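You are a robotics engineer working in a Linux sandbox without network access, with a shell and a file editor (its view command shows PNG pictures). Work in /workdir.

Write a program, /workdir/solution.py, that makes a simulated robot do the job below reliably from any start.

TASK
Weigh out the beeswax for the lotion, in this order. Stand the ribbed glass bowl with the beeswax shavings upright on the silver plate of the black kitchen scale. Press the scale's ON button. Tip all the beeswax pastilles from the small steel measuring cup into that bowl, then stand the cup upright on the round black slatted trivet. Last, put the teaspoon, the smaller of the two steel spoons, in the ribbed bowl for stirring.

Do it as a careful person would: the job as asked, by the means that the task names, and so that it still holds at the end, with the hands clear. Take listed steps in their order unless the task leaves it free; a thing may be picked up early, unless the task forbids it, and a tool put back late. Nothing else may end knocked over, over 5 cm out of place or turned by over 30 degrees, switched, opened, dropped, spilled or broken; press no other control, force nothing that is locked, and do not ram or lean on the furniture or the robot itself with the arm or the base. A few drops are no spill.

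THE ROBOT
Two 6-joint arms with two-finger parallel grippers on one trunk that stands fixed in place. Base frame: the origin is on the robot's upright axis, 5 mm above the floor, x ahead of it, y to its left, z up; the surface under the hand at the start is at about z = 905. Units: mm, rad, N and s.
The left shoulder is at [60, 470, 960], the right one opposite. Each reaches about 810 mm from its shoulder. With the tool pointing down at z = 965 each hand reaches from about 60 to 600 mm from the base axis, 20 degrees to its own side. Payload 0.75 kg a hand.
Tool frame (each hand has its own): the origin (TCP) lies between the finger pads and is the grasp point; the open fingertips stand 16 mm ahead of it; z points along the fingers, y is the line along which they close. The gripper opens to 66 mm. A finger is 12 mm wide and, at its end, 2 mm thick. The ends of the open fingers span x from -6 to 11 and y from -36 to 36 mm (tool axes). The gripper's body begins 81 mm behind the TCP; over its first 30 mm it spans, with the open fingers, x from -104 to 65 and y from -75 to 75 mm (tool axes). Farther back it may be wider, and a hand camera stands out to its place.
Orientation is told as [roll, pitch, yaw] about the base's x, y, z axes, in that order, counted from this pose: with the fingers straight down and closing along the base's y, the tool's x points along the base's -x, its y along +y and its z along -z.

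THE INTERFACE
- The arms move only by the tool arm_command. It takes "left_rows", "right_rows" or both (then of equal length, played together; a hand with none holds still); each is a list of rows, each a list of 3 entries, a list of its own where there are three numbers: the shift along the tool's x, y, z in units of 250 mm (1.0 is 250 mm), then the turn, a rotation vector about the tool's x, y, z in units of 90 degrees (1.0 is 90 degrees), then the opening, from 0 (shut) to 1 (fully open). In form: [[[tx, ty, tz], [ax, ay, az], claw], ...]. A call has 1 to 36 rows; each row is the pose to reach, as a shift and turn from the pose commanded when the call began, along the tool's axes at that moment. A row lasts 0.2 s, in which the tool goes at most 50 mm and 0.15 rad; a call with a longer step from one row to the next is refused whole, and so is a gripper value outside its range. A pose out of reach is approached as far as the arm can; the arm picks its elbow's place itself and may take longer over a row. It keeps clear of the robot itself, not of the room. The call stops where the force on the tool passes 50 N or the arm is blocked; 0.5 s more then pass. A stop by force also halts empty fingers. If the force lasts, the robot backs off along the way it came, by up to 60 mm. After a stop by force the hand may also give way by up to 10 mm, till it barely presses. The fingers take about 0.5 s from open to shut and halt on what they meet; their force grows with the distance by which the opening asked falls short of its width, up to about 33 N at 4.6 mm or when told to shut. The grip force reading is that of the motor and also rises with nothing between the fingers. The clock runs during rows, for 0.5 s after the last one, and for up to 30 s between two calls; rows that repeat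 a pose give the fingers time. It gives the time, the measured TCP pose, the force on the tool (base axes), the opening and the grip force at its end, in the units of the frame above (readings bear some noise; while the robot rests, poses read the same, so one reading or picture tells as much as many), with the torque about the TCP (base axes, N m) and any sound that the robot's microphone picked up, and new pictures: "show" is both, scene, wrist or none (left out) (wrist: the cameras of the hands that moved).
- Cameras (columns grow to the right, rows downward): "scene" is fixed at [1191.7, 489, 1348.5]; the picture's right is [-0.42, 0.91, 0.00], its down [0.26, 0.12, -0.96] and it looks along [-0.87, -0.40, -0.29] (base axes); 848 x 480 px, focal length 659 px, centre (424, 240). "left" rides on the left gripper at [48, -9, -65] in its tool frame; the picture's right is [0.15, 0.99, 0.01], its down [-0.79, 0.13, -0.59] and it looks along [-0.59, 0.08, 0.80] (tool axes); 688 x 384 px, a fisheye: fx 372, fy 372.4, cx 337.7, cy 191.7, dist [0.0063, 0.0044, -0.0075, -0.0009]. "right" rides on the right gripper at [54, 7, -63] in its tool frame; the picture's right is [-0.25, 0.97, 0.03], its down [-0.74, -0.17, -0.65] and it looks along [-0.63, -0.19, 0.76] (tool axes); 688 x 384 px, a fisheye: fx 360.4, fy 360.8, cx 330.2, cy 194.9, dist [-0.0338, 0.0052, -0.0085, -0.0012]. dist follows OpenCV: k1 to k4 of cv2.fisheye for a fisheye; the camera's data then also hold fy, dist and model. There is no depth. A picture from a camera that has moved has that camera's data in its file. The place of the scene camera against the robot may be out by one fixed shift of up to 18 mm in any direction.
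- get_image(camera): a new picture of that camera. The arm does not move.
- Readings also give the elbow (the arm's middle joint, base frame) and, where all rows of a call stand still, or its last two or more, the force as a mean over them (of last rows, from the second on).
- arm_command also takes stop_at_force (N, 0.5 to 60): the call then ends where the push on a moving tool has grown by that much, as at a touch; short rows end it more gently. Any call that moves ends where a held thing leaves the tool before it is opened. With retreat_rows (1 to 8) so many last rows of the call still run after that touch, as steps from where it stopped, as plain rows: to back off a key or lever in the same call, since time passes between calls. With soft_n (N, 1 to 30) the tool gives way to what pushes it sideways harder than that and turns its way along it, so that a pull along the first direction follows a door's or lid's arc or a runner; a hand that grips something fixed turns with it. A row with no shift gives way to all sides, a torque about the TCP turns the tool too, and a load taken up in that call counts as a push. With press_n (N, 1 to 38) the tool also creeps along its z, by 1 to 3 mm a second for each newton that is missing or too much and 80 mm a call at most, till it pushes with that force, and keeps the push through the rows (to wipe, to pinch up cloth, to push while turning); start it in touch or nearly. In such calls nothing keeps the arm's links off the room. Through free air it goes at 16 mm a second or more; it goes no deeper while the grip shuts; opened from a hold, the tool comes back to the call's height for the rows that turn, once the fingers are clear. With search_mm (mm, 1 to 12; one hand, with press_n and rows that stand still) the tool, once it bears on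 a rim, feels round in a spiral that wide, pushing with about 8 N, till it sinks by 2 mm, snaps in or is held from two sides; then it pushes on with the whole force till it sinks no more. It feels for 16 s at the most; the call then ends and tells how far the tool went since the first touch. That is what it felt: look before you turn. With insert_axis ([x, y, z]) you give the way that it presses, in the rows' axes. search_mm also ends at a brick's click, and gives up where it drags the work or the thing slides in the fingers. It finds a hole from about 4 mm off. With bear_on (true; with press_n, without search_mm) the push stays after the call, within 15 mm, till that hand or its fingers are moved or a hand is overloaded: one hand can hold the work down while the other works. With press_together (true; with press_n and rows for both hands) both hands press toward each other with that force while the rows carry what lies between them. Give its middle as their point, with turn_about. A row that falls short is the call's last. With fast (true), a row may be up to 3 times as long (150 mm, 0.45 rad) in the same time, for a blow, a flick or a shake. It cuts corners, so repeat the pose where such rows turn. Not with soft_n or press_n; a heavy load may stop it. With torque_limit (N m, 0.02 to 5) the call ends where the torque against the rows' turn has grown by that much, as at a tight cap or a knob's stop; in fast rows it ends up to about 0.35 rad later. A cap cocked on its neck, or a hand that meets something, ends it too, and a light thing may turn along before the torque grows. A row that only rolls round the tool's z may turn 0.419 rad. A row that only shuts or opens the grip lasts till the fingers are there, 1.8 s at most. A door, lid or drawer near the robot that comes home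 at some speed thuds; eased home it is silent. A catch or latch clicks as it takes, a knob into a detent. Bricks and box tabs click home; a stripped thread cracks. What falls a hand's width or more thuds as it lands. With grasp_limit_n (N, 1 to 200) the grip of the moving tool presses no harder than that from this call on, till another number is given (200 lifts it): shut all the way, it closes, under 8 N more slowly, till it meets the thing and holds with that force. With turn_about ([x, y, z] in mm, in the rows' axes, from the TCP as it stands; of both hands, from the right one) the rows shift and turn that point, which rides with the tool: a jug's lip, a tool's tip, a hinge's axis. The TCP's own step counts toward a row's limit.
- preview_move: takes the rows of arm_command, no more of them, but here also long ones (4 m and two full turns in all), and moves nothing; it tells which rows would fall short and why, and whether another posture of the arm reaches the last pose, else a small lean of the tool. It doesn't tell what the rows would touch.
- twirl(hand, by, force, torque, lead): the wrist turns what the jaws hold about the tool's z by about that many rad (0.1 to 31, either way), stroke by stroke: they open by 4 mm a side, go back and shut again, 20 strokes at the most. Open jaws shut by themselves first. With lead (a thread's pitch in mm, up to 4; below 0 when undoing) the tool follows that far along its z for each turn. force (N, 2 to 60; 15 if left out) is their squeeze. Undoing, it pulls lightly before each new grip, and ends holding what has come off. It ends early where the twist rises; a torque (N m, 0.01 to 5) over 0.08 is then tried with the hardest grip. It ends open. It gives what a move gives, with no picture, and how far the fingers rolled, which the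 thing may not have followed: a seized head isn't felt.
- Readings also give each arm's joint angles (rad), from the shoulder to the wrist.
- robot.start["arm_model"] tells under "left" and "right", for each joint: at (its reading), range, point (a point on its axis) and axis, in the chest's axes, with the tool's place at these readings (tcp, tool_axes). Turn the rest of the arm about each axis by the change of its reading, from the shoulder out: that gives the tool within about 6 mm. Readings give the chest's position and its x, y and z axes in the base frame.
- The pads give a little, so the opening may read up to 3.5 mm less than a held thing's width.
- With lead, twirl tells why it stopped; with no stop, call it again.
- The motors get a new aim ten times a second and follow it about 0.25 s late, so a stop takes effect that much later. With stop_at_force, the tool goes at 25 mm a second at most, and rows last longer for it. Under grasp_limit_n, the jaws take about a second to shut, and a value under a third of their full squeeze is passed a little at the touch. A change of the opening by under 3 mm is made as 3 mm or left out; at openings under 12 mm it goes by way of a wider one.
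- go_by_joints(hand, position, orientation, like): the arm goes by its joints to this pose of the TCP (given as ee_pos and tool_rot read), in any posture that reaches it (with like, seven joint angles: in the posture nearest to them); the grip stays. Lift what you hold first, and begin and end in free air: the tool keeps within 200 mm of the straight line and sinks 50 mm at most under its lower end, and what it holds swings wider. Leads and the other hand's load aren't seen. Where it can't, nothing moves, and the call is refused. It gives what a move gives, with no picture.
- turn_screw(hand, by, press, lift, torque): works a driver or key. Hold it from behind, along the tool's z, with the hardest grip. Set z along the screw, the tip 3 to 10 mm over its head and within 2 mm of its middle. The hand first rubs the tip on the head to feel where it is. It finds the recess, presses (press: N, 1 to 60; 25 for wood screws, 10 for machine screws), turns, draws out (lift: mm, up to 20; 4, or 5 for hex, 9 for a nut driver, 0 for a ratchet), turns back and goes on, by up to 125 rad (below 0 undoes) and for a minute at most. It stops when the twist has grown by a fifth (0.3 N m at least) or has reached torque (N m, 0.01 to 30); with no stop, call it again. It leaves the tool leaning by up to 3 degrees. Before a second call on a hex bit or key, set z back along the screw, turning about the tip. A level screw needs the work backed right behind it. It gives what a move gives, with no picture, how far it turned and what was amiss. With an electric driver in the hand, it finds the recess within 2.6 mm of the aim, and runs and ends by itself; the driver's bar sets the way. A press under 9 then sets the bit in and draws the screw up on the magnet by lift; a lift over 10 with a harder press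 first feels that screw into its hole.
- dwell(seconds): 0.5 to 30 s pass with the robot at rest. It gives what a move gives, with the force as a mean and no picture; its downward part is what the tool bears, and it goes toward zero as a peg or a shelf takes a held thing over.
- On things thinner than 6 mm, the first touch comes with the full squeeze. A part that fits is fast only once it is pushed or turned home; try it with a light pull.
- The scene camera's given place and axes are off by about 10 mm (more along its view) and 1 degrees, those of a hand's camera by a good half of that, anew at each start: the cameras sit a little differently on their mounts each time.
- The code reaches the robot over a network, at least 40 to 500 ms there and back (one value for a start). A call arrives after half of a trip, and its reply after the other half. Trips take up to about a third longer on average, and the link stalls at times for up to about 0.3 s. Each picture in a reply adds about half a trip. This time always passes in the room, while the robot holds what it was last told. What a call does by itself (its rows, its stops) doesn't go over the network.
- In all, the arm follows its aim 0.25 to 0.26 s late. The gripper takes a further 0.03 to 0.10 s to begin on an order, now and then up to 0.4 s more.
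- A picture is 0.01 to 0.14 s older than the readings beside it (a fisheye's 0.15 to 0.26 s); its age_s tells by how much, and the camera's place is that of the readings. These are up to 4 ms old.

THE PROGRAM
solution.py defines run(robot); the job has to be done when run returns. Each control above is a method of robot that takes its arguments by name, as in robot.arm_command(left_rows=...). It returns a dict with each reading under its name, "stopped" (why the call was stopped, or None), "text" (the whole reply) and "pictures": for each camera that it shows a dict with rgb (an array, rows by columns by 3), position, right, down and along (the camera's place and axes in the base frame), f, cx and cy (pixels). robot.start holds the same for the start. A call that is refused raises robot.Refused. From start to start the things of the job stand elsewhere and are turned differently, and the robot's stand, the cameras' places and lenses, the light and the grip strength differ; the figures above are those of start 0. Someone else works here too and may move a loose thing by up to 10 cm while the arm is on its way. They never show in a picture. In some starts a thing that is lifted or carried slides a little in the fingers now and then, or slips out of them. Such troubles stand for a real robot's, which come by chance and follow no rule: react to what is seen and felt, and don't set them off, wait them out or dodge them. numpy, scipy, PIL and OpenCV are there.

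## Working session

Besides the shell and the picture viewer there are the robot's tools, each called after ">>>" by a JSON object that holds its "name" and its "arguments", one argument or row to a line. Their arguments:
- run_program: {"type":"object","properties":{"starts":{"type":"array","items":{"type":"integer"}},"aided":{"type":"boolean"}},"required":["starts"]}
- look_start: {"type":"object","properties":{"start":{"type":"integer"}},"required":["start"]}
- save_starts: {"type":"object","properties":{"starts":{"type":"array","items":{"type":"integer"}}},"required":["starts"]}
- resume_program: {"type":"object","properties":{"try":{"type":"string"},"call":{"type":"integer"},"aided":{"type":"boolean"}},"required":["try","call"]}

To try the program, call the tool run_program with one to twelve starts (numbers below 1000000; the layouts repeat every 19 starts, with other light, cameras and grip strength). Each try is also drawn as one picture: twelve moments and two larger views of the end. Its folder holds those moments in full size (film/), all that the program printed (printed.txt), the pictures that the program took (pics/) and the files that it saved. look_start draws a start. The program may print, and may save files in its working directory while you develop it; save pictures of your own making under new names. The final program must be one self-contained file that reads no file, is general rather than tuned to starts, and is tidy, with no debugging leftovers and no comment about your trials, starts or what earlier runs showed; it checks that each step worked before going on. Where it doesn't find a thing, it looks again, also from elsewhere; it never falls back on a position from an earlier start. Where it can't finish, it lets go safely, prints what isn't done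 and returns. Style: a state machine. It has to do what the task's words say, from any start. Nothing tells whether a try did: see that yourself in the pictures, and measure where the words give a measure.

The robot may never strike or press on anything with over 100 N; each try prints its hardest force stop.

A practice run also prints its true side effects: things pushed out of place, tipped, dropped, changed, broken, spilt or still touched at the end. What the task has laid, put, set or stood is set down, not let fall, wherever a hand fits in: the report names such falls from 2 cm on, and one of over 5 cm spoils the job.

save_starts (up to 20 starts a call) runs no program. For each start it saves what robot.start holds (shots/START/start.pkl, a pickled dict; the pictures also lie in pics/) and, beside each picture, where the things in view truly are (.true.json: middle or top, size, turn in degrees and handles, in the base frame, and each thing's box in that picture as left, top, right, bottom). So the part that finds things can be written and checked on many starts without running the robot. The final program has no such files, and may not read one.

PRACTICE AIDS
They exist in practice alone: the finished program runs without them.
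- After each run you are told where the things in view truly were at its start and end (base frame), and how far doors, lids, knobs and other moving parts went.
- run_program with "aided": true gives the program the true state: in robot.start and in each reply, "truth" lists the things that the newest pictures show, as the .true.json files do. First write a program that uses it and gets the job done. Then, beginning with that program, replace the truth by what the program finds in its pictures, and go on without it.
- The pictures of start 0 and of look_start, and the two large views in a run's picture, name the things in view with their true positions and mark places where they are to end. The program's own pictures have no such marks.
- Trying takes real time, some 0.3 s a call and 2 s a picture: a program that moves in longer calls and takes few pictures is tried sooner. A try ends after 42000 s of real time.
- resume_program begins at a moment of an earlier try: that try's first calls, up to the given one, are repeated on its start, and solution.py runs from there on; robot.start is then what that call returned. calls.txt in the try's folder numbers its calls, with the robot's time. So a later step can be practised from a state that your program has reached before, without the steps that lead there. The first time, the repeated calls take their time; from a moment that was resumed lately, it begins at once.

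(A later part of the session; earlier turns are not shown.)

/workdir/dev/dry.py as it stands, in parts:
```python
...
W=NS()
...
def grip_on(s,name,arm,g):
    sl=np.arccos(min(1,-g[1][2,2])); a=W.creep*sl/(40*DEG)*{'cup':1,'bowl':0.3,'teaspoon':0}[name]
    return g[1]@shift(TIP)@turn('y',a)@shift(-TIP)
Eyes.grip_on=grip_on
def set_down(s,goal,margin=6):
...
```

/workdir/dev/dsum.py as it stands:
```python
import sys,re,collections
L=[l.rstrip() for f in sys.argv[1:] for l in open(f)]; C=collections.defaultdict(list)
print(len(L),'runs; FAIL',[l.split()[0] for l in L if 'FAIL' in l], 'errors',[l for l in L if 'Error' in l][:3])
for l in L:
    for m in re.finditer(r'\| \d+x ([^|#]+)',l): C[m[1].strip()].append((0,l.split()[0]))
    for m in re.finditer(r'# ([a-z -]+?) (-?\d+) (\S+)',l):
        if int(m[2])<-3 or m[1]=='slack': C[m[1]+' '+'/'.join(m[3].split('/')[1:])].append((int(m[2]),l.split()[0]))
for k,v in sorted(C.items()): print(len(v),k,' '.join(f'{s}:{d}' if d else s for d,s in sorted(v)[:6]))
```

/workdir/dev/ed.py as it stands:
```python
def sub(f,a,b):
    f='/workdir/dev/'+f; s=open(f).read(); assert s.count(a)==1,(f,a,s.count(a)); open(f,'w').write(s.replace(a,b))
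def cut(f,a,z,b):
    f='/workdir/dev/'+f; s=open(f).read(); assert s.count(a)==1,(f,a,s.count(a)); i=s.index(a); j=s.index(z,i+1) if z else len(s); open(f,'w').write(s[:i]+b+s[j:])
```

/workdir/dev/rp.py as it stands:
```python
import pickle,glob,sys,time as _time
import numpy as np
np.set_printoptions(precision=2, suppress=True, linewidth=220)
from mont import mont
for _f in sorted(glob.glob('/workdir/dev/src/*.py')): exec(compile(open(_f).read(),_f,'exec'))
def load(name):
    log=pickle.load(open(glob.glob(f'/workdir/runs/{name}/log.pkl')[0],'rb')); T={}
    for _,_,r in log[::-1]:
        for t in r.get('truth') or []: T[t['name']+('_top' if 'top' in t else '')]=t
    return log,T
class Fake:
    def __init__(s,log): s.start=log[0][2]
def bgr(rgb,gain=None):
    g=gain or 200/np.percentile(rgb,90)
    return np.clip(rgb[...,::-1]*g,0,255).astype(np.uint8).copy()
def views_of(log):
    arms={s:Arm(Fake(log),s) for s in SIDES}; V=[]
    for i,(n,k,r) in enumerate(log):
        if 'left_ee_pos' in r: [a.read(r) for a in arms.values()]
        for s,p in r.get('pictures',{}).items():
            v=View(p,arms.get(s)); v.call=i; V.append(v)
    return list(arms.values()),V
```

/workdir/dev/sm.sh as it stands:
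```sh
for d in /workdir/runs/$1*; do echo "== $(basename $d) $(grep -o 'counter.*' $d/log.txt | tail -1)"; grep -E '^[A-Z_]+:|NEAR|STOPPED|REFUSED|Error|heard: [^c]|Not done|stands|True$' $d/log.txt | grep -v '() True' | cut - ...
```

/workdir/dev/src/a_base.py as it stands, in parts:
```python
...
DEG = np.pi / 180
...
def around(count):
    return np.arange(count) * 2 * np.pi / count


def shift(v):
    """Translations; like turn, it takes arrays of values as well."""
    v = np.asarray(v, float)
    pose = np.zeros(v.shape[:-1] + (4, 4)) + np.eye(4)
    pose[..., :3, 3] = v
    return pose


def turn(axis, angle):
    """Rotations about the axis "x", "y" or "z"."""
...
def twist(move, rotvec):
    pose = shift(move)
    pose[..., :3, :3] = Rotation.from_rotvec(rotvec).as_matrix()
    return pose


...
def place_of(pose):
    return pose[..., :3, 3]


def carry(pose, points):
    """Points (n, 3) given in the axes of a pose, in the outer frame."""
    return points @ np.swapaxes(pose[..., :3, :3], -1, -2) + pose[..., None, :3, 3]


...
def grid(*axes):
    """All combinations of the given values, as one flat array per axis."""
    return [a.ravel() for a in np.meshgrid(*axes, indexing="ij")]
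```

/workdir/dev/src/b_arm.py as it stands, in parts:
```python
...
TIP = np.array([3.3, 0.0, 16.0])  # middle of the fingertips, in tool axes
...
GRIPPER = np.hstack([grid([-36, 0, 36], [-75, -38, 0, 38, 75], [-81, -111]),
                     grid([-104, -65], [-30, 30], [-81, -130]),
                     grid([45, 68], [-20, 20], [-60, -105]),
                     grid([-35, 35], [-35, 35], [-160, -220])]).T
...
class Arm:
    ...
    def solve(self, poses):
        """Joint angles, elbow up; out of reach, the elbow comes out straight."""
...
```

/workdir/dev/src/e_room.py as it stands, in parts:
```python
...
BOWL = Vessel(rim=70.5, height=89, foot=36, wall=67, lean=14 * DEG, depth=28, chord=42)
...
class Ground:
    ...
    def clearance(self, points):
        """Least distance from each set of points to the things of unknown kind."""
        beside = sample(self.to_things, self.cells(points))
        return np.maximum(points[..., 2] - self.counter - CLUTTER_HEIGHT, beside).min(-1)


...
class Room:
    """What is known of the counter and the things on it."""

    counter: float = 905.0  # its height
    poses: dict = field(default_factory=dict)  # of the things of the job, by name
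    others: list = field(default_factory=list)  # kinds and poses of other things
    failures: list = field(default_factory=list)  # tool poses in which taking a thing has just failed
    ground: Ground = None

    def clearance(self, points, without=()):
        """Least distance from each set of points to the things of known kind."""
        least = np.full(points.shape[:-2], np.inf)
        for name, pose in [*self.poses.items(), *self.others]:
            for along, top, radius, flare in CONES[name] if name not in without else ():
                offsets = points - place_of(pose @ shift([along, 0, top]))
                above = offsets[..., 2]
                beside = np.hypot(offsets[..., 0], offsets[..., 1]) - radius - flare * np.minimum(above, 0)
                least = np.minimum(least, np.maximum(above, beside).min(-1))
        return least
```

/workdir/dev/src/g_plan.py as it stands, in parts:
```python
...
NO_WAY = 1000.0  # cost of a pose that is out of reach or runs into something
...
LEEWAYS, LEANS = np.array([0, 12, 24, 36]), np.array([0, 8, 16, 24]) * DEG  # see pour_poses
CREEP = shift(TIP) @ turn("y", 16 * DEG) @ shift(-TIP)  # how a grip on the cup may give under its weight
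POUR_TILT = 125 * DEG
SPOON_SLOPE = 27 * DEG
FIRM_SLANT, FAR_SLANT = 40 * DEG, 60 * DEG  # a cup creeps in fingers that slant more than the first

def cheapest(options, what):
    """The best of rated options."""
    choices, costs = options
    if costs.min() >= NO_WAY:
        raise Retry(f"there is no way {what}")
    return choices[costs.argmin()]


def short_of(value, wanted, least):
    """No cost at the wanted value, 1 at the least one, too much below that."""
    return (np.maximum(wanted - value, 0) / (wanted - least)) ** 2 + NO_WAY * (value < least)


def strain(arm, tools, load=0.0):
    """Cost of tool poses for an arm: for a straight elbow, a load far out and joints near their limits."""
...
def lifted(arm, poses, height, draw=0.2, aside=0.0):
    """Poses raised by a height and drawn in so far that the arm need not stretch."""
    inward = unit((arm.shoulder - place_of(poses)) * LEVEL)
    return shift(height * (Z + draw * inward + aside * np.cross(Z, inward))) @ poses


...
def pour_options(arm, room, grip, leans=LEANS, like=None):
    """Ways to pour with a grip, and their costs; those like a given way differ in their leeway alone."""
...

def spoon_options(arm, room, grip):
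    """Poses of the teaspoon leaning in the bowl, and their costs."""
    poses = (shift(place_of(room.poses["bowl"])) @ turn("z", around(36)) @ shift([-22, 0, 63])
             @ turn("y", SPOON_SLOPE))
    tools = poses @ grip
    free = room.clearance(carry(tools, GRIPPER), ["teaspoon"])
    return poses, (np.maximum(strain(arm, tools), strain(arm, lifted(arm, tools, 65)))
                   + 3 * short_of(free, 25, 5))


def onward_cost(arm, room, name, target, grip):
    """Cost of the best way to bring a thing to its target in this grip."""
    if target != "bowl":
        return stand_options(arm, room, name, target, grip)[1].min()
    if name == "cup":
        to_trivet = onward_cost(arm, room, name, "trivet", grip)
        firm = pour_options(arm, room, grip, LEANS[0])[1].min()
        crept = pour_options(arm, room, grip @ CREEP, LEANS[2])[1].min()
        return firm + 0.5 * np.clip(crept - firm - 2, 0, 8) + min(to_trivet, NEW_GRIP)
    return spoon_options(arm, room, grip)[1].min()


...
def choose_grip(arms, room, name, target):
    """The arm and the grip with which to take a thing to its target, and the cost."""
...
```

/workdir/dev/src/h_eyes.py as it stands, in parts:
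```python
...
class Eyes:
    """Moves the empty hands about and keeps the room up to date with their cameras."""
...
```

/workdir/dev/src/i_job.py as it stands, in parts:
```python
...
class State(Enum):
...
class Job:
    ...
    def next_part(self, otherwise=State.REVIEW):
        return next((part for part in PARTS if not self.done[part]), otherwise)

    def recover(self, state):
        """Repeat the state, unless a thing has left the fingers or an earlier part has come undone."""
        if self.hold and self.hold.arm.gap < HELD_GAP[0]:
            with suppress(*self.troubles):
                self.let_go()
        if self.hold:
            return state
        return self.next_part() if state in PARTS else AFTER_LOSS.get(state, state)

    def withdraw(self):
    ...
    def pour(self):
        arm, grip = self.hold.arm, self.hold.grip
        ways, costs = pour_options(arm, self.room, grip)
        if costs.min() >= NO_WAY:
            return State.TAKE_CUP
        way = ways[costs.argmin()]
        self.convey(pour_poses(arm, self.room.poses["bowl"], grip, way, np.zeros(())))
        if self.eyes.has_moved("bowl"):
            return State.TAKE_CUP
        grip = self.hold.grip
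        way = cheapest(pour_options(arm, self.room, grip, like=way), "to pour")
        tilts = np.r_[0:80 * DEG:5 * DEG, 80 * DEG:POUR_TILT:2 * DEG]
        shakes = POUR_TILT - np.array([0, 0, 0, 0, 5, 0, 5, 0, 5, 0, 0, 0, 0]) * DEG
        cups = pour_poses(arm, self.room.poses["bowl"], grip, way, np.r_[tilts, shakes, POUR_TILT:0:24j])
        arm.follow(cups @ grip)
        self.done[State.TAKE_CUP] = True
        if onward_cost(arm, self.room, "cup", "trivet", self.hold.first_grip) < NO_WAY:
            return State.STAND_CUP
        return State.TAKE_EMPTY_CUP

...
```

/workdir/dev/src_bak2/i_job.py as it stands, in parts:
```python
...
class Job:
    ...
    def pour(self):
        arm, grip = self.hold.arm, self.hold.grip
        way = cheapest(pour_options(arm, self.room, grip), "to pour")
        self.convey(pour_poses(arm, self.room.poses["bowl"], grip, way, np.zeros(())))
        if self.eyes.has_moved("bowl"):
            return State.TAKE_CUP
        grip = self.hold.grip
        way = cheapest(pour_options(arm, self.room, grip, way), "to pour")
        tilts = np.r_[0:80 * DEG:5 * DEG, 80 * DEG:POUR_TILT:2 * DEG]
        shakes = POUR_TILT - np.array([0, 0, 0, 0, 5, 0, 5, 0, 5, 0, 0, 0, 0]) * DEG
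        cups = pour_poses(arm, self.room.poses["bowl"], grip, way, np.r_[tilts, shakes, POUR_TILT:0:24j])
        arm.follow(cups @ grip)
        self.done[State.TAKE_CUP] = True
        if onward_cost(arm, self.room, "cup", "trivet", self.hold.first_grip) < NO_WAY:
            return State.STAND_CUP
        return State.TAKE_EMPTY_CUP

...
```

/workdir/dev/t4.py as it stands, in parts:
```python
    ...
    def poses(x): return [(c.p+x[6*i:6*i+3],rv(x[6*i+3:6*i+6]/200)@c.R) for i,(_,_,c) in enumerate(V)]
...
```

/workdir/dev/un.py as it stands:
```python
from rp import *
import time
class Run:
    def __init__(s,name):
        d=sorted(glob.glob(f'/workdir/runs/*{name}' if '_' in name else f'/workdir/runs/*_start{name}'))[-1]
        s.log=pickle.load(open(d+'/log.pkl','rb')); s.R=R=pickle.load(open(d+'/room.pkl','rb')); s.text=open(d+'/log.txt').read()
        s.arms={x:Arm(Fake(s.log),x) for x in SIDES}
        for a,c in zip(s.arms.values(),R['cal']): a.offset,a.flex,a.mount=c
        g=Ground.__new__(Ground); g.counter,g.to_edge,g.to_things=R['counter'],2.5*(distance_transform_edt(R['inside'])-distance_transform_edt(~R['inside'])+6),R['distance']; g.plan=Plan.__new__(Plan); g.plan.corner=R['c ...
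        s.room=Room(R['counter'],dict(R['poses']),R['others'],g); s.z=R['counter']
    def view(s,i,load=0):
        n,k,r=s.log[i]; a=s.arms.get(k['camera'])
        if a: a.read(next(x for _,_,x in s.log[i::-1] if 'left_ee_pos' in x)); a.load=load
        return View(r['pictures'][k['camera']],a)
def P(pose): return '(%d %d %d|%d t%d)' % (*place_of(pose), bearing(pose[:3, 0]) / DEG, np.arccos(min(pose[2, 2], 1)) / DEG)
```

>>> {"name": "run_program", "arguments": {
  "starts": [2016,2035,2054,3001,3002,3003,3004]
}}

```text
start 2016: the program ran to its end; ended at 881 s after 409 calls; force stops 0; side effects: none; picture: runs/030_start2016/film.png
truly, at the start (base frame, mm): ribbed glass bowl middle [491.0, -103.0, 965.0], turned -92.0 degrees; scale plate top [432.0, 312.0, 940.0], turned -104.0 degrees; scale power button middle [372.0, 376.0, 939.0], slid to -0.0 (shut 0.0, open 2.0); measuring cup middle [687.0, 162.0, 946.0], turned 86.0 degrees; trivet top [422.0, 71.0, 938.0], turned -178.0 degrees; teaspoon middle [352.0, -67.0, 927.0], turned 10.0 degrees; spoon middle [353.0, -577.0, 929.0], turned 61.0 degrees; tea tree bottle cap middle [417.0, -321.0, 981.0], turned -104.0 degrees; pot holder middle [434.0, 552.0, 926.0], turned -97.0 degrees; tea tree oil bottle middle [417.0, -321.0, 952.0], turned -104.0 degrees; scale tare button middle [349.0, 285.0, 939.0], slid to -0.0 (shut 0.0, open 2.0); timer dial middle [463.0, -624.0, 968.0], turned to 0.0 degrees (shut 0.0, open 355.0); kitchen scale middle [411.0, 317.0, 930.0], turned -104.0 degrees; lavender bottle cap middle [423.0, -264.0, 981.0], turned -73.0 degrees; kitchen timer middle [463.0, -624.0, 937.0], turned -107.0 degrees; lavender oil bottle middle [423.0, -264.0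, 952.0], turned -73.0 degrees
truly, at the end (base frame, mm): ribbed glass bowl middle [431.0, 310.0, 984.0], turned -86.0 degrees; scale power button middle [372.0, 376.0, 939.0], slid to -0.0 (shut 0.0, open 2.0); measuring cup middle [392.0, 95.0, 964.0], turned 145.0 degrees; trivet top [422.0, 71.0, 938.0], turned -178.0 degrees; teaspoon middle [413.0, 314.0, 993.0], turned -24.0 degrees; tea tree bottle cap middle [417.0, -321.0, 981.0], turned -104.0 degrees; spoon middle [353.0, -577.0, 929.0], turned 61.0 degrees; tea tree oil bottle middle [417.0, -321.0, 952.0], turned -104.0 degrees; pot holder middle [434.0, 552.0, 926.0], turned -97.0 degrees; scale tare button middle [349.0, 285.0, 939.0], slid to -0.0 (shut 0.0, open 2.0); lavender bottle cap middle [423.0, -264.0, 981.0], turned -73.0 degrees; timer dial middle [463.0, -624.0, 968.0], turned to 0.0 degrees (shut 0.0, open 355.0); kitchen scale middle [411.0, 317.0, 930.0], turned -104.0 degrees; lavender oil bottle middle [423.0, -264.0, 952.0], turned -73.0 degrees; kitchen timer middle [463.0, -624.0, 937.0], turned -107.0 degrees; lotion jar lid middle [569.0, -528.0, 967.0], turned -86.0 degrees
truly, parts that move: scale power button slides from 0 (shut) to 2 (open) mm: -0 at the start, -0 to 1.5 on the way, -0 at the end; scale tare button slides from 0 (shut) to 2 (open) mm: -0 at the start, -0 to -0 on the way, -0 at the end; timer dial turns from 0 (shut) to 355 (open) degrees: 0 at the start, 0 to 0 on the way, 0 at the end; hot plate dial turns from 0 (shut) to 165 (open) degrees: 0 at the start, 0 to 0 on the way, 0 at the end; top island chest drawer slides from 0 (shut) to 475 (open) mm: 0 at the start, 0 to 0 on the way, 0 at the end
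The job is done.
cpu 141

start 2035: the program ran to its end; ended at 718 s after 326 calls; force stops 0; side effects: none; picture: runs/030_start2035/film.png
truly, at the start (base frame, mm): ribbed glass bowl middle [491.0, -103.0, 965.0], turned -92.0 degrees; scale plate top [432.0, 312.0, 940.0], turned -104.0 degrees; scale power button middle [372.0, 376.0, 939.0], slid to -0.0 (shut 0.0, open 2.0); measuring cup middle [687.0, 162.0, 946.0], turned 86.0 degrees; trivet top [422.0, 71.0, 938.0], turned -178.0 degrees; teaspoon middle [352.0, -67.0, 927.0], turned 10.0 degrees; spoon middle [353.0, -577.0, 929.0], turned 61.0 degrees; tea tree bottle cap middle [417.0, -321.0, 981.0], turned -104.0 degrees; pot holder middle [434.0, 552.0, 926.0], turned -97.0 degrees; tea tree oil bottle middle [417.0, -321.0, 952.0], turned -104.0 degrees; scale tare button middle [349.0, 285.0, 939.0], slid to -0.0 (shut 0.0, open 2.0); timer dial middle [463.0, -624.0, 968.0], turned to 0.0 degrees (shut 0.0, open 355.0); kitchen scale middle [411.0, 317.0, 930.0], turned -104.0 degrees; lavender bottle cap middle [423.0, -264.0, 981.0], turned -73.0 degrees; kitchen timer middle [463.0, -624.0, 937.0], turned -107.0 degrees; lavender oil bottle middle [423.0, -264.0, 952.0], turned -73.0 degrees
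truly, at the end (base frame, mm): ribbed glass bowl middle [429.0, 308.0, 984.0], turned -95.0 degrees; scale plate top [432.0, 312.0, 940.0], turned -104.0 degrees; scale power button middle [372.0, 376.0, 939.0], slid to -0.0 (shut 0.0, open 2.0); measuring cup middle [396.0, 99.0, 964.0], turned 139.0 degrees; trivet top [422.0, 71.0, 938.0], turned -178.0 degrees; teaspoon middle [411.0, 314.0, 993.0], turned -24.0 degrees; tea tree bottle cap middle [417.0, -321.0, 981.0], turned -104.0 degrees; spoon middle [353.0, -577.0, 929.0], turned 61.0 degrees; tea tree oil bottle middle [417.0, -321.0, 952.0], turned -104.0 degrees; pot holder middle [434.0, 552.0, 926.0], turned -97.0 degrees; scale tare button middle [349.0, 285.0, 939.0], slid to -0.0 (shut 0.0, open 2.0); lavender bottle cap middle [423.0, -264.0, 981.0], turned -73.0 degrees; timer dial middle [463.0, -624.0, 968.0], turned to 0.0 degrees (shut 0.0, open 355.0); kitchen scale middle [411.0, 317.0, 930.0], turned -104.0 degrees; kitchen timer middle [463.0, -624.0, 937.0], turned -107.0 degrees; lavender oil bottle middle [423.0, -264.0, 952.0], turned -73.0 degrees
truly, parts that move: scale power button slides from 0 (shut) to 2 (open) mm: -0 at the start, -0 to 1.4 on the way, -0 at the end; scale tare button slides from 0 (shut) to 2 (open) mm: -0 at the start, -0 to -0 on the way, -0 at the end; timer dial turns from 0 (shut) to 355 (open) degrees: 0 at the start, 0 to 0 on the way, 0 at the end; hot plate dial turns from 0 (shut) to 165 (open) degrees: 0 at the start, 0 to 0 on the way, 0 at the end; top island chest drawer slides from 0 (shut) to 475 (open) mm: 0 at the start, 0 to 0 on the way, 0 at the end
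The job is done.
cpu 137

start 2054: the program ran to its end; ended at 643 s after 332 calls; force stops 0; side effects: none; picture: runs/030_start2054/film.png
truly, at the start (base frame, mm): ribbed glass bowl middle [491.0, -103.0, 965.0], turned -92.0 degrees; scale plate top [432.0, 312.0, 940.0], turned -104.0 degrees; scale power button middle [372.0, 376.0, 939.0], slid to -0.0 (shut 0.0, open 2.0); measuring cup middle [687.0, 162.0, 946.0], turned 86.0 degrees; trivet top [422.0, 71.0, 938.0], turned -178.0 degrees; teaspoon middle [352.0, -67.0, 927.0], turned 10.0 degrees; spoon middle [353.0, -577.0, 929.0], turned 61.0 degrees; tea tree bottle cap middle [417.0, -321.0, 981.0], turned -104.0 degrees; pot holder middle [434.0, 552.0, 926.0], turned -97.0 degrees; tea tree oil bottle middle [417.0, -321.0, 952.0], turned -104.0 degrees; scale tare button middle [349.0, 285.0, 939.0], slid to -0.0 (shut 0.0, open 2.0); timer dial middle [463.0, -624.0, 968.0], turned to 0.0 degrees (shut 0.0, open 355.0); kitchen scale middle [411.0, 317.0, 930.0], turned -104.0 degrees; lavender bottle cap middle [423.0, -264.0, 981.0], turned -73.0 degrees; kitchen timer middle [463.0, -624.0, 937.0], turned -107.0 degrees; lavender oil bottle middle [423.0, -264.0, 952.0], turned -73.0 degrees
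truly, at the end (base frame, mm): ribbed glass bowl middle [435.0, 306.0, 984.0], turned -86.0 degrees; scale power button middle [372.0, 376.0, 939.0], slid to -0.0 (shut 0.0, open 2.0); measuring cup middle [459.0, 82.0, 964.0], turned 17.0 degrees; trivet top [422.0, 70.0, 938.0], turned -178.0 degrees; teaspoon middle [419.0, 313.0, 993.0], turned -23.0 degrees; tea tree bottle cap middle [417.0, -321.0, 981.0], turned -104.0 degrees; spoon middle [353.0, -577.0, 929.0], turned 61.0 degrees; pot holder middle [434.0, 552.0, 926.0], turned -97.0 degrees; tea tree oil bottle middle [417.0, -321.0, 952.0], turned -104.0 degrees; lavender bottle cap middle [423.0, -264.0, 981.0], turned -73.0 degrees; timer dial middle [463.0, -624.0, 968.0], turned to 0.0 degrees (shut 0.0, open 355.0); kitchen scale middle [411.0, 317.0, 930.0], turned -104.0 degrees; kitchen timer middle [463.0, -624.0, 937.0], turned -107.0 degrees; lavender oil bottle middle [423.0, -264.0, 952.0], turned -73.0 degrees; lotion jar lid middle [569.0, -528.0, 967.0], turned -86.0 degrees; lotion jar middle [569.0, -528.0, 945.0], turned -86.0 degrees
truly, parts that move: scale power button slides from 0 (shut) to 2 (open) mm: -0 at the start, -0 to 0.9 on the way, -0 at the end; scale tare button slides from 0 (shut) to 2 (open) mm: -0 at the start, -0 to -0 on the way, -0 at the end; timer dial turns from 0 (shut) to 355 (open) degrees: 0 at the start, 0 to 0 on the way, 0 at the end; hot plate dial turns from 0 (shut) to 165 (open) degrees: 0 at the start, 0 to 0 on the way, 0 at the end; top island chest drawer slides from 0 (shut) to 475 (open) mm: 0 at the start, 0 to 0 on the way, 0 at the end
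The job is done.
cpu 124

start 3001: the program ran to its end; ended at 595 s after 298 calls; force stops 0; side effects: none; picture: runs/030_start3001/film.png
truly, at the start (base frame, mm): ribbed glass bowl middle [531.0, -173.0, 950.0], turned -91.0 degrees; scale plate top [466.0, -14.0, 925.0], turned -93.0 degrees; scale power button middle [394.0, 37.0, 925.0], slid to -0.0 (shut 0.0, open 2.0); measuring cup middle [651.0, 131.0, 931.0], turned 78.0 degrees; trivet top [419.0, 241.0, 923.0], turned 5.0 degrees; teaspoon middle [335.0, -239.0, 912.0], turned 84.0 degrees; tea tree bottle cap middle [486.0, -390.0, 966.0], turned -114.0 degrees; pot holder middle [438.0, 451.0, 911.0], turned -97.0 degrees; lavender bottle cap middle [464.0, -335.0, 966.0], turned -73.0 degrees; tea tree oil bottle middle [486.0, -390.0, 937.0], turned -114.0 degrees; spoon middle [393.0, -644.0, 914.0], turned 54.0 degrees; coconut oil bowl middle [422.0, -254.0, 940.0], turned -91.0 degrees; coconut oil lump middle [445.0, -264.0, 918.0]; coconut oil lump middle [412.0, -241.0, 918.0]; trivet middle [419.0, 241.0, 914.0], turned 5.0 degrees; timer dial middle [507.0, -695.0, 953.0], turned to 0.0 degrees (shut 0.0, open 355.0)
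truly, at the end (base frame, mm): ribbed glass bowl middle [468.0, -6.0, 970.0], turned -62.0 degrees; scale plate top [466.0, -14.0, 925.0], turned -93.0 degrees; scale power button middle [394.0, 37.0, 925.0], slid to -0.0 (shut 0.0, open 2.0); measuring cup middle [391.0, 270.0, 949.0], turned 133.0 degrees; trivet top [419.0, 241.0, 923.0], turned 5.0 degrees; teaspoon middle [486.0, -1.0, 978.0], turned -169.0 degrees; tea tree bottle cap middle [486.0, -390.0, 966.0], turned -114.0 degrees; lavender bottle cap middle [464.0, -335.0, 966.0], turned -73.0 degrees; pot holder middle [438.0, 451.0, 911.0], turned -97.0 degrees; tea tree oil bottle middle [486.0, -390.0, 937.0], turned -114.0 degrees; lavender oil bottle middle [464.0, -335.0, 937.0], turned -73.0 degrees; spoon middle [393.0, -644.0, 914.0], turned 54.0 degrees; coconut oil bowl middle [424.0, -254.0, 940.0], turned -91.0 degrees; coconut oil lump middle [435.0, -279.0, 917.0]; coconut oil lump middle [446.0, -264.0, 918.0]; coconut oil lump middle [414.0, -241.0, 918.0]
truly, parts that move: scale power button slides from 0 (shut) to 2 (open) mm: -0 at the start, -0 to 1.5 on the way, -0 at the end; timer dial turns from 0 (shut) to 355 (open) degrees: 0 at the start, 0 to 0 on the way, 0 at the end; hot plate dial turns from 0 (shut) to 165 (open) degrees: 0 at the start, 0 to 0 on the way, 0 at the end; scale tare button slides from 0 (shut) to 2 (open) mm: -0 at the start, -0 to -0 on the way, -0 at the end; top island chest drawer slides from 0 (shut) to 475 (open) mm: 0 at the start, 0 to 0 on the way, 0 at the end
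The job is done.
cpu 110

start 3002: the program ran to its end; ended at 519 s after 286 calls; force stops 0; side effects: none; picture: runs/030_start3002/film.png
truly, at the start (base frame, mm): ribbed glass bowl middle [513.0, -118.0, 950.0], turned -86.0 degrees; scale plate top [456.0, 38.0, 924.0], turned -101.0 degrees; scale power button middle [393.0, 98.0, 924.0], slid to -0.0 (shut 0.0, open 2.0); measuring cup middle [672.0, 136.0, 931.0], turned 80.0 degrees; trivet top [379.0, 246.0, 923.0], turned 101.0 degrees; teaspoon middle [367.0, -95.0, 912.0], turned 10.0 degrees; pot holder middle [382.0, 483.0, 911.0], turned -111.0 degrees; spoon middle [423.0, -598.0, 914.0], turned 110.0 degrees; tea tree bottle cap middle [463.0, -327.0, 965.0], turned -95.0 degrees; lavender bottle cap middle [462.0, -286.0, 965.0], turned -67.0 degrees; tea tree oil bottle middle [463.0, -327.0, 936.0], turned -95.0 degrees; trivet middle [379.0, 246.0, 914.0], turned 101.0 degrees; hot plate dial middle [577.0, 376.0, 972.0], turned to 0.0 degrees (shut 0.0, open 165.0); timer dial middle [540.0, -640.0, 952.0], turned to 0.0 degrees (shut 0.0, open 355.0); coconut oil bowl middle [412.0, -209.0, 939.0], turned -86.0 degrees; coconut oil lump middle [436.0, -217.0, 917.0]
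truly, at the end (base frame, mm): ribbed glass bowl middle [455.0, 40.0, 969.0], turned -57.0 degrees; scale plate top [456.0, 38.0, 924.0], turned -101.0 degrees; scale power button middle [393.0, 98.0, 924.0], slid to -0.0 (shut 0.0, open 2.0); measuring cup middle [350.0, 276.0, 949.0], turned 131.0 degrees; trivet top [379.0, 246.0, 923.0], turned 101.0 degrees; teaspoon middle [361.0, -94.0, 912.0], turned 12.0 degrees; pot holder middle [382.0, 483.0, 911.0], turned -111.0 degrees; tea tree bottle cap middle [463.0, -327.0, 965.0], turned -95.0 degrees; spoon middle [423.0, -598.0, 914.0], turned 110.0 degrees; lavender bottle cap middle [462.0, -286.0, 965.0], turned -67.0 degrees; tea tree oil bottle middle [463.0, -327.0, 936.0], turned -95.0 degrees; lavender oil bottle middle [462.0, -286.0, 936.0], turned -67.0 degrees; trivet middle [379.0, 246.0, 914.0], turned 101.0 degrees; hot plate dial middle [577.0, 376.0, 972.0], turned to 0.0 degrees (shut 0.0, open 165.0); coconut oil bowl middle [412.0, -209.0, 939.0], turned -86.0 degrees; timer dial middle [540.0, -640.0, 952.0], turned to 0.0 degrees (shut 0.0, open 355.0)
truly, parts that move: scale power button slides from 0 (shut) to 2 (open) mm: -0 at the start, -0 to 1.5 on the way, -0 at the end; hot plate dial turns from 0 (shut) to 165 (open) degrees: 0 at the start, 0 to 0 on the way, 0 at the end; timer dial turns from 0 (shut) to 355 (open) degrees: 0 at the start, 0 to 0 on the way, 0 at the end; scale tare button slides from 0 (shut) to 2 (open) mm: -0 at the start, -0 to -0 on the way, -0 at the end; top island chest drawer slides from 0 (shut) to 475 (open) mm: 0 at the start, 0 to 0 on the way, 0 at the end
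Not done: putting the teaspoon in the bowl
cpu 104

start 3003: the program ran to its end; ended at 640 s after 301 calls; force stops 0; side effects: none; picture: runs/030_start3003/film.png
truly, at the start (base frame, mm): ribbed glass bowl middle [503.0, -168.0, 961.0], turned -87.0 degrees; scale plate top [449.0, 4.0, 936.0], turned -96.0 degrees; scale power button middle [381.0, 58.0, 935.0], slid to -0.0 (shut 0.0, open 2.0); measuring cup middle [615.0, 91.0, 942.0], turned -174.0 degrees; trivet top [359.0, 238.0, 934.0], turned 6.0 degrees; teaspoon middle [340.0, -131.0, 923.0], turned -168.0 degrees; tea tree bottle cap middle [432.0, -398.0, 977.0], turned -112.0 degrees; pot holder middle [378.0, 514.0, 922.0], turned -89.0 degrees; tea tree oil bottle middle [432.0, -398.0, 948.0], turned -112.0 degrees; lavender bottle cap middle [448.0, -334.0, 977.0], turned -68.0 degrees; spoon middle [406.0, -652.0, 925.0], turned 57.0 degrees; coconut oil bowl middle [400.0, -256.0, 950.0], turned -87.0 degrees; trivet middle [359.0, 238.0, 925.0], turned 6.0 degrees; coconut oil lump middle [389.0, -244.0, 929.0]; shea butter bowl middle [542.0, -314.0, 950.0], turned -77.0 degrees; hot plate dial middle [579.0, 324.0, 983.0], turned to 0.0 degrees (shut 0.0, open 165.0)
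truly, at the end (base frame, mm): ribbed glass bowl middle [447.0, 3.0, 980.0], turned -50.0 degrees; scale plate top [449.0, 4.0, 936.0], turned -96.0 degrees; scale power button middle [381.0, 58.0, 935.0], slid to -0.0 (shut 0.0, open 2.0); measuring cup middle [354.0, 293.0, 960.0], turned 102.0 degrees; trivet top [359.0, 238.0, 934.0], turned 6.0 degrees; teaspoon middle [454.0, 29.0, 994.0], turned -106.0 degrees; tea tree bottle cap middle [432.0, -398.0, 977.0], turned -112.0 degrees; pot holder middle [378.0, 514.0, 922.0], turned -89.0 degrees; tea tree oil bottle middle [432.0, -398.0, 948.0], turned -112.0 degrees; lavender bottle cap middle [448.0, -334.0, 977.0], turned -68.0 degrees; lavender oil bottle middle [448.0, -334.0, 948.0], turned -68.0 degrees; spoon middle [406.0, -652.0, 925.0], turned 57.0 degrees; coconut oil bowl middle [400.0, -256.0, 950.0], turned -87.0 degrees; trivet middle [359.0, 238.0, 925.0], turned 6.0 degrees; coconut oil lump middle [423.0, -265.0, 929.0]; coconut oil lump middle [389.0, -244.0, 929.0]
truly, parts that move: scale power button slides from 0 (shut) to 2 (open) mm: -0 at the start, -0 to 1.5 on the way, -0 at the end; hot plate dial turns from 0 (shut) to 165 (open) degrees: 0 at the start, 0 to 0 on the way, 0 at the end; timer dial turns from 0 (shut) to 355 (open) degrees: 0 at the start, 0 to 0 on the way, 0 at the end; scale tare button slides from 0 (shut) to 2 (open) mm: -0 at the start, -0 to -0 on the way, -0 at the end; top island chest drawer slides from 0 (shut) to 475 (open) mm: 0 at the start, 0 to 0 on the way, 0 at the end
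The job is done.
cpu 107

start 3004: the program ran to its end; ended at 599 s after 337 calls; force stops 0; side effects: none; picture: runs/030_start3004/film.png
truly, at the start (base frame, mm): ribbed glass bowl middle [491.0, -103.0, 965.0], turned -92.0 degrees; scale plate top [432.0, 312.0, 940.0], turned -104.0 degrees; scale power button middle [372.0, 376.0, 939.0], slid to -0.0 (shut 0.0, open 2.0); measuring cup middle [687.0, 162.0, 946.0], turned 86.0 degrees; trivet top [422.0, 71.0, 938.0], turned -178.0 degrees; teaspoon middle [352.0, -67.0, 927.0], turned 10.0 degrees; spoon middle [353.0, -577.0, 929.0], turned 61.0 degrees; tea tree bottle cap middle [417.0, -321.0, 981.0], turned -104.0 degrees; pot holder middle [434.0, 552.0, 926.0], turned -97.0 degrees; scale tare button middle [349.0, 285.0, 939.0], slid to -0.0 (shut 0.0, open 2.0); timer dial middle [463.0, -624.0, 968.0], turned to 0.0 degrees (shut 0.0, open 355.0); kitchen scale middle [411.0, 317.0, 930.0], turned -104.0 degrees; lavender bottle cap middle [423.0, -264.0, 981.0], turned -73.0 degrees; kitchen timer middle [463.0, -624.0, 937.0], turned -107.0 degrees; lavender oil bottle middle [423.0, -264.0, 952.0], turned -73.0 degrees; lotion jar lid middle [569.0, -528.0, 967.0], turned -86.0 degrees
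truly, at the end (base frame, mm): ribbed glass bowl middle [434.0, 309.0, 984.0], turned -93.0 degrees; scale plate top [434.0, 311.0, 940.0], turned -104.0 degrees; scale power button middle [374.0, 375.0, 939.0], slid to -0.0 (shut 0.0, open 2.0); measuring cup middle [396.0, 101.0, 964.0], turned 134.0 degrees; trivet top [422.0, 71.0, 938.0], turned -178.0 degrees; teaspoon middle [417.0, 315.0, 993.0], turned -25.0 degrees; tea tree bottle cap middle [417.0, -321.0, 981.0], turned -104.0 degrees; spoon middle [353.0, -577.0, 929.0], turned 61.0 degrees; pot holder middle [434.0, 552.0, 926.0], turned -97.0 degrees; tea tree oil bottle middle [417.0, -321.0, 952.0], turned -104.0 degrees; scale tare button middle [351.0, 284.0, 939.0], slid to -0.0 (shut 0.0, open 2.0); lavender bottle cap middle [423.0, -264.0, 981.0], turned -73.0 degrees; timer dial middle [463.0, -624.0, 968.0], turned to 0.0 degrees (shut 0.0, open 355.0); kitchen scale middle [413.0, 316.0, 930.0], turned -104.0 degrees; kitchen timer middle [463.0, -624.0, 937.0], turned -107.0 degrees; lavender oil bottle middle [423.0, -264.0, 952.0], turned -73.0 degrees
truly, parts that move: scale power button slides from 0 (shut) to 2 (open) mm: -0 at the start, -0 to 0.8 on the way, -0 at the end; scale tare button slides from 0 (shut) to 2 (open) mm: -0 at the start, -0 to -0 on the way, -0 at the end; timer dial turns from 0 (shut) to 355 (open) degrees: 0 at the start, 0 to 0 on the way, 0 at the end; hot plate dial turns from 0 (shut) to 165 (open) degrees: 0 at the start, 0 to 0 on the way, 0 at the end; top island chest drawer slides from 0 (shut) to 475 (open) mm: 0 at the start, 0 to 0 on the way, 0 at the end
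The job is done.
cpu 129
```

```bash
cd /workdir && sh dev/sm.sh 030 | cut -c1-420; sed -n '/CHECK_CUP/,$p' runs/030_start3002/log.txt | cut -c1-170 | head -50
```

```text
== 030_start2016 counter 919.8 misfit 0.36 cross 13/58
TAKE_TEASPOON: the teaspoon is not where it was
bowl right/20 c0.0 k97;u 0.67 [-1 -1 2];bowl left/47 c0.8 k144;u 0.40 [-1 0 0];[3 -3 0];cup left/55 c1.4 k59;u 0.47 [1 1 -1];cup left/35 c0.3 k89;u 0.52 [0 0 -0];pourway tip 113 lee 28 (was 24) lean 0 c2.7;[4 -0 -0];teaspoon left/23 c1.5 k163;u 0.04 [-1 -2 -0];teaspoon right/10 c1.2 k68;u 0.56 [5 -0 2];teaspoon left/20 c1.9 k162;u 0.65 [-1 -0 -1];spoon score 0.58;[2 -3 0];[3 0 -0];
== 030_start2035 counter 920.4 misfit 0.42 cross 11/59
bowl right/20 c0.0 k134;u 0.66 [-2 1 1];bowl left/47 c0.9 k233;u 0.38 [-1 1 0];[-1 -3 1];cup left/55 c1.1 k78;u 0.52 [-2 1 -1];cup left/35 c0.3 k93;u 0.54 [-1 -1 -1];pourway tip 117 lee 20 (was 24) lean 0 c1.6;[3 0 -0];teaspoon left/23 c1.6 k169;u 0.65 [-1 -0 0];spoon score 0.32;[-2 -5 0];[4 -1 -0];
== 030_start2054 counter 920.6 misfit 0.36 cross 9/52
bowl right/17 c0.0 k88;u 0.66 [-1 -2 1];bowl left/47 c1.0 k130;u 0.39 [1 2 1];[6 -6 0];cup left/55 c1.3 k52;u 0.55 [-2 1 -1];cup left/35 c0.2 k89;u 0.56 [-1 -2 -1];pourway tip 87 lee 16 (was 12) lean 0 c2.0;[-3 -1 -1];teaspoon left/23 c2.0 k103;u 0.56 [0 1 -1];spoon score 0.49;[5 -5 1];[-3 -2 -0];
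== 030_start3001 counter 904.5 misfit 0.31 cross 6/49
bowl right/24 c0.0 k101;u 0.60 [-2 -0 1];[4 8 1];cup left/45 c1.9 k51;u 0.59 [-0 1 -1];cup left/35 c0.2 k65;u 0.54 [-1 1 2];pourway tip 147 lee 32 (was 24) lean 8 c5.3;[2 -1 -0];teaspoon right/16 c2.3 k101;u 0.59 [0 2 -0];spoon score 0.58;[6 8 0];[1 -2 -0];
== 030_start3002 counter 907.4 misfit 0.38 cross 8/53
171   NEAR bring_over/convey/follow hand-bowl 13 (23,21)
LAY_TEASPOON: there is no way into the bowl
LAY_TEASPOON: there is no way into the bowl
LAY_TEASPOON: there is no way into the bowl
LAY_TEASPOON: there is no way into the bowl
LAY_TEASPOON: there is no way into the bowl
LAY_TEASPOON: there is no way into the bowl
Not done: putting the teaspoon in the bowl
bowl right/33 c0.1 k90;u 0.46 [4 6 -0];[-1 2 1];cup left/50 c1.3 k51;u 0.59 [-1 3 -1];cup left/35 c0.2 k77;u 0.63 [-1 1 -2];pourway tip 135 lee 28 (was 24) lean 8 c3.5;[-1 -3 0];teaspoon right/12 c0.7 k87;u 0.62 [-1 0 -0];
== 030_start3003 counter 915.3 misfit 0.34 cross 11/55
bowl right/24 c0.0 k97;u 0.59 [0 1 -0];[2 3 1];cup left/45 c1.9 k52;u 0.57 [-2 2 2];cup left/35 c0.2 k27;u 0.56 [-2 3 2];pourway tip -150 lee 8 (was 12) lean 0 c1.5;[3 14 0];teaspoon right/10 c0.2 k99;u 0.34 [1 0 -0];spoon score 0.57;[-0 -1 1];[5 15 0];
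== 030_start3004 counter 921.4 misfit 0.35 cross 5/54
bowl right/17 c0.0 k88;u 0.58 [-1 0 1];bowl left/47 c1.2 k132;u 0.39 [1 1 1];[5 -2 1];cup left/50 c2.0 k72;u 0.52 [-2 -2 2];cup left/35 c0.2 k75;u 0.59 [-3 1 3];pourway tip 116 lee 20 (was 24) lean 0 c1.6;[3 2 -0];teaspoon left/23 c1.7 k137;u 0.38 [0 -0 -0];spoon score 0.49;[2 -3 1];[2 1 0];
237 STAND_CUP -> CHECK_CUP t=440.4 cpu=97
240   see cup l1 0.50(376 241 925|130 t0) 0.50(376 243 925|131 t0) 0.40(376 249 907|134 t0)
240   see trivet l1 0.50(377 243 925|-82 t0) 0.50(377 243 925|97 t0) 0.25(349 290 925|82 t0)
240   offset [-1. -3.  0.]
243   see cup l1 0.51(374 242 925|130 t0) 0.50(375 242 925|130 t0) 0.45(376 236 907|128 t0)
243   cup_is_empty () True
243 CHECK_CUP -> TAKE_TEASPOON t=None cpu=100
247   see teaspoon r1 0.65(365 -96 907|9 t0) 0.65(365 -95 907|9 t0) 0.42(385 -47 907|-58 t0)
250   see bowl r1 0.57(454 41 927|0 t0) 0.57(454 42 926|0 t0) 0.57(454 41 926|29 t0)
251   grasp teaspoon right slant 12 cost 0.7 clutter 87
254   see teaspoon r1 0.64(367 -96 907|10 t0) 0.64(367 -96 907|9 t0) 0.45(384 -46 907|-60 t0)
260   is_under teaspoon True 0.62 [-1.  0. -0.]
268   held teaspoon gap 5.3 (365 -101 923|9 t3) turned [-0.  2. -1.] 
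268 TAKE_TEASPOON -> LAY_TEASPOON t=None cpu=103
LAY_TEASPOON: there is no way into the bowl
LAY_TEASPOON: there is no way into the bowl
LAY_TEASPOON: there is no way into the bowl
LAY_TEASPOON: there is no way into the bowl
LAY_TEASPOON: there is no way into the bowl
LAY_TEASPOON: there is no way into the bowl
274   held teaspoon gap 5.3 (366 -97 919|9 t1) turned [ 0.  4. -1.] 
283   release teaspoon seen (364 -95 906|10 t0) first (361 -94 906|11 t3)
Not done: putting the teaspoon in the bowl
cpu 104
```

```bash
cd /workdir/dev && cat > r23.py <<'E'
from un import *
r=Run('030_start3002'); room=r.room; arms=list(r.arms.values()); n='teaspoon'
room.poses['bowl']=shift([454,41,927]); room.poses['cup']=shift([375,242,925])@turn('z',130*DEG); room.poses[n]=shift([365,-96,907.4])@turn('z',9.5*DEG)
arm,grip,c=choose_grip(arms,room,n,'bowl'); t=room.poses[n]@grip; print(arm.side,c,t[:3,2],arm.solve(t),grip@shift(TIP))
g2=Eyes.grip_on(type('E',(),{'snap':lambda s,a:r.view(268)})(),n,arm,(grip,grip)); print(g2@shift(TIP))
for g in (grip,g2):
    p,c=spoon_options(arm,room,g); T=p@g
    for k in np.argsort(c)[:3]: print(k,c[k],room.clearance(carry(T[k],GRIPPER),[n]),arm.solve(T[k]),strain(arm,T[k]),strain(arm,lifted(arm,T[k],65)))
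E
python r23.py; grep -h 'held teaspoon' ../runs/02[2-6]*/log.txt ../runs/030*/log.txt | sed -E 's/.*gap //' | awk '{printf "%s; ", $0}' | sed -E 's/\([^)]*\) turned//g; s/\.//g' | cut -c1-1800
```

```text
56  [-0 -1  2] ; 56  [ 0 -0  1] ; 48  [0 0 0] KEPT; 48  [0 0 0] KEPT; 49  [0 0 0] KEPT; 49  [0 0 0] KEPT; 48  [0 1 0] ; 48  [0 1 0] KEPT; 52  [-0  2 -1] ; 52  [-0  2 -1] ; 54  [0 4 1] ; 54  [0 2 2] ; 55  [-0  2 -0] ; 55  [-0 -0  1] ; 62  [-0  1  2] ; 62  [-0  1  1] ; 55  [-0 -1  1] ; 55  [ 0 -2  1] ; 63  [ 0  1 -1] ; 62  [ 0  1 -0] ; 49  [-0  0 -2] ; 49  [ 0  1 -2] ; 59  [ 0 -4  0] ; 59  [-0 -6  1] ; 56  [ 0 -1  0] ; 56  [ 0 -4  1] ; 66  [-0 -3 -1] ; 63  [-0  1  1] ; 54  [-0  1  1] ; 54  [-0  2  1] ; 50  [-0  0  1] ; 47  [-0 -2 -1] ; 47  [-0 -4 -3] ; 53  [0 2 0] ; 53  [ 0 -0  0] ; 46  [-0 -1  1] ; 46  [ 0  0 -0] ; 51  [ 0 -0  0] ; 51  [ 0 -1  0] ; 56  [-0 -4 -1] ; 56  [-0 -5 -1] ; 57  [-0 -2 -0] ; 55  [ 0  0 -0] ; 55  [-0 -0 -2] ; 48  [ 0 -0  1] ; 48  [-0  0  0] ; 48  [ 0  1 -1] ; 48  [ 0  1 -1] KEPT; 61  [-0  1  2] ; 61  [-0  1  1] ; 55  [ 0 -1 -0] ; 55  [ 0 -1 -0] KEPT; 55  [-0 -2 -2] ; 55  [ 0 -2  1] ; 59  [ 0 -2 -0] ; 59  [ 0 -2 -0] ; 54  [0 0 0] KEPT; 54  [0 0 0] KEPT; 49  [-0  1 -0] ; 49  [-0  1 -0] KEPT; 62  [ 0  1 -2] ; 62  [0 1 0] ; 50  [0 0 0] KEPT; 50  [0 0 0] KEPT; 47  [-0 -3 -0] ; 47  [0 1 0] ; 53  [-0 -1  0] ; 53  [-0 -2  0] ; 15  [-0 -3  2] ; 15  [-0 -3  2] KEPT; 61  [0 1 2] ; 61  [0 0 1] ; 50  [-0  2  1] ; 50  [-0  3 -1] ; 59  [-0  1  2] ; 59  [-0  3  2] ; 53  [-0  1  2] ; 53  [-0  3  2] ; 65  [ 0  1 -1] ; 65  [ 0  1 -0] ; 55  [ 0 -5 -2] ; 52  [ 0 -2 -1] ; 53  [-0  2 -1] ; 53  [ 0  4 -1] ; 48  [0 0 0] KEPT; 48  [0 0 0] KEPT; 54  [0 6 1] ; 54  [0 7 2] ; Traceback (most recent call last):
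  File "/workdir/dev/r23.py", line 4, in <module>
    arm,grip,c=choose_grip(arms,room,n,'bowl'); t=room.poses[n]@grip; print(arm.side,c,t[:3,2],arm.solve(t),grip@shift(TIP))
               ~~~~~~~~~~~^^^^^^^^^^^^^^^^^^^^
  File "/workdir/dev/src/g_plan.py", line 199, in choose_grip
    costs = liking + stand_cost(arm, room, name, room.poses[name], grips)
                     ~~~~~~~~~~^^^^^^^^^^^^^^^^^^^^^^^^^^^^^^^^^^^^^^^^^^
  File "/workdir/dev/src/g_plan.py", line 96, in stand_cost
    failures = sum(norm(carry(tools, GRIPPER) - carry(failed, GRIPPER)).max(-1) < 60 for failed in room.failures)
                                                                                                   ^^^^^^^^^^^^^
TypeError: 'Ground' object is not iterable
```

```bash
cd /workdir/dev && python - <<'E'
from ed import sub
sub('src/e_room.py','''    failures: list = field(default_factory=list)  # tool poses in which taking a thing has just failed
    ground: Ground = None
''','''    ground: Ground = None
    failures: list = field(default_factory=list)  # tool poses in which taking a thing has just failed
''')
E
python r23.py
```

```text
right 5.043993355075347 [-0.19  0.07 -0.98] [0.81 0.52 1.28 0.19 1.42 0.6 ] [[ -0.98   0.    -0.17 -10.  ]
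 [ -0.02   0.99   0.1    0.  ]
 [  0.17   0.1   -0.98   3.42]
 [  0.     0.     0.     1.  ]]
[[ -0.99  -0.03  -0.13 -12.39]
 [ -0.04   0.99   0.1    1.38]
 [  0.13   0.1   -0.99   3.6 ]
 [  0.     0.     0.     1.  ]]
25 3.404967438966827 18.56103107282081 [0.9  0.71 0.79 0.11 0.99 2.8 ] 1.2902202008417643 3.0940150326279836
24 1004.7657294868422 18.561031072820853 [ 0.93  0.71  0.79 -0.04  0.98  3.05] 1002.8078932223457 1004.4547770805034
26 3004.032404010515 18.56103107282081 [0.86 0.74 0.75 0.25 1.05 2.57] 1.522726040812305 3003.7214516041763
25 3007.4786356072022 19.388753897143943 [0.9  0.78 0.65 0.1  1.1  2.79] 2.422807355450606 3007.242489986001
27 3009.4053617131954 19.388753897143943 [0.84 0.87 0.48 0.32 1.27 2.39] 3004.3579696597617 3009.1692160919943
26 3009.432387693705 19.388753897143943 [0.87 0.81 0.6  0.22 1.16 2.58] 2.894103584633802 3009.196242072504
```

```bash
cd /workdir/dev && python - <<'E'
from ed import sub,cut
sub('src/g_plan.py','''SPOON_SLOPE = 27 * DEG
''','''SPOON_SLOPES = np.array([27, 23, 31, 35]) * DEG  # the best one first
''')
sub('src/g_plan.py','''def spoon_options(arm, room, grip):
    """Poses of the teaspoon leaning in the bowl, and their costs."""
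    poses = (shift(place_of(room.poses["bowl"])) @ turn("z", around(36)) @ shift([-22, 0, 63])
             @ turn("y", SPOON_SLOPE))
''','''def spoon_options(arm, room, grip, slopes=SPOON_SLOPES):
    """Poses of the teaspoon in the bowl with its handle on the rim, and their costs."""
    azimuth, slope, roll = grid(around(36), slopes, np.arange(-16, 17, 8) * DEG)
    poses = (shift(place_of(room.poses["bowl"])) @ turn("z", azimuth) @ shift([-BOWL.rim, 0, BOWL.height - 1.3])
             @ turn("y", slope) @ shift(54.4 * X) @ turn("x", roll))
''')
sub('src/g_plan.py','''                   + 3 * short_of(free, 25, 5))
''','''                   + 3 * short_of(free, 25, 5) + (np.abs(roll) / 12 + np.abs(slope - SPOON_SLOPES[0]) / 4) / DEG)
''')
sub('src/g_plan.py','''    return spoon_options(arm, room, grip)[1].min()
''','''    return max(spoon_options(arm, room, crept(grip, angle), SPOON_SLOPES[0])[1].min() for angle in (-2 * DEG, 2 * DEG))
''')
sub('src/g_plan.py','''CREEP = shift(TIP) @ turn("y", 16 * DEG) @ shift(-TIP)  # how a grip on the cup may give under its weight
''','')
sub('src/g_plan.py','''def onward_cost(''','''def crept(grip, angle):
    """A grip after the thing has turned between the fingertips."""
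    return grip @ shift(TIP) @ turn("y", angle) @ shift(-TIP)


def onward_cost(''')
sub('src/g_plan.py','''        crept = pour_options(arm, room, grip @ CREEP, LEANS[2])[1].min()
        return firm + 0.5 * np.clip(crept - firm - 2, 0, 8)''','''        loose = pour_options(arm, room, crept(grip, 16 * DEG), LEANS[2])[1].min()
        return firm + 0.5 * np.clip(loose - firm - 2, 0, 8)''')
sub('src/i_job.py','''        """Repeat the state, unless a thing has left the fingers or an earlier part has come undone."""
''','''        """Repeat the state, unless a thing is lost, its grip has failed twice or an earlier part has come undone."""
''')
sub('src/i_job.py','''        if self.hold:
            return state
''','''        if self.hold:
            self.room.failures.append(self.hold.origin @ self.hold.first_grip)
            return state if len(self.room.failures) < 2 else self.next_part()
''')
sub('src/i_job.py','''        ways, costs = pour_options(arm, self.room, grip)
        if costs.min() >= NO_WAY:
            return State.TAKE_CUP
        way = ways[costs.argmin()]
''','''        way = cheapest(pour_options(arm, self.room, grip), "to pour")
''')
sub('src/e_room.py','# tool poses in which taking a thing has just failed','# tool poses of the grips that have just failed')
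sub('dry.py','''    return g[1]@shift(TIP)@turn('y',a)@shift(-TIP)
''','''    e=W.rng.normal(size=6)*{'cup':[1.5,1.5,1.5,.05,.03,.05],'bowl':[1,1,1.5,.03,.02,.01],'teaspoon':[2.5,1,1,0,.055,.025]}[name]
    return g[1]@shift(TIP)@turn('y',a)@twist(e[:3],e[3:])@shift(-TIP)
''')
E
(timeout 560 python dry.py spoon 1000 1900 1 > d1.txt 2>&1 & timeout 3000 python dry.py all 100 900 2 > a0.txt 2>&1 &) ; sleep 562; python dsum.py d1.txt; (timeout 2400 python dry.py all 101 900 2 > a1.txt 2>&1 &)
```

```text
104 runs; FAIL [] errors []
1 hand-bowl grasp/line/follow 1074:-4
10 hand-plain bowl grasp/line/follow 1039:-17 1054:-12 1058:-11 1046:-10 1067:-9 1033:-7
```

```bash
cd /workdir && python - <<'E'
import cv2,numpy as np
d='/workdir/runs/029_start2016/pics/'
fs=['280_left','286_left','287_scene','292_left']
ims=[cv2.putText(cv2.resize(cv2.imread(d+f+'.png'),(688,384)),f,(4,16),0,0.55,(0,0,255),2) for f in fs]
cv2.imwrite('/workdir/view/m.png',np.vstack([np.hstack(ims[i:i+2]) for i in (0,2)]))
E
grep -h pourway runs/02[2-6]*/log.txt runs/030*/log.txt | awk '{printf "%s ", $4}'
```

```text
-119 -149 144 -147 82 -98 -117 -104 150 114 164 -178 99 115 -116 -100 101 -166 -148 150 -99 101 163 118 165 131 -98 97 -145 -148 -131 129 148 -148 167 148 130 113 117 87 147 135 -150 116 
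```

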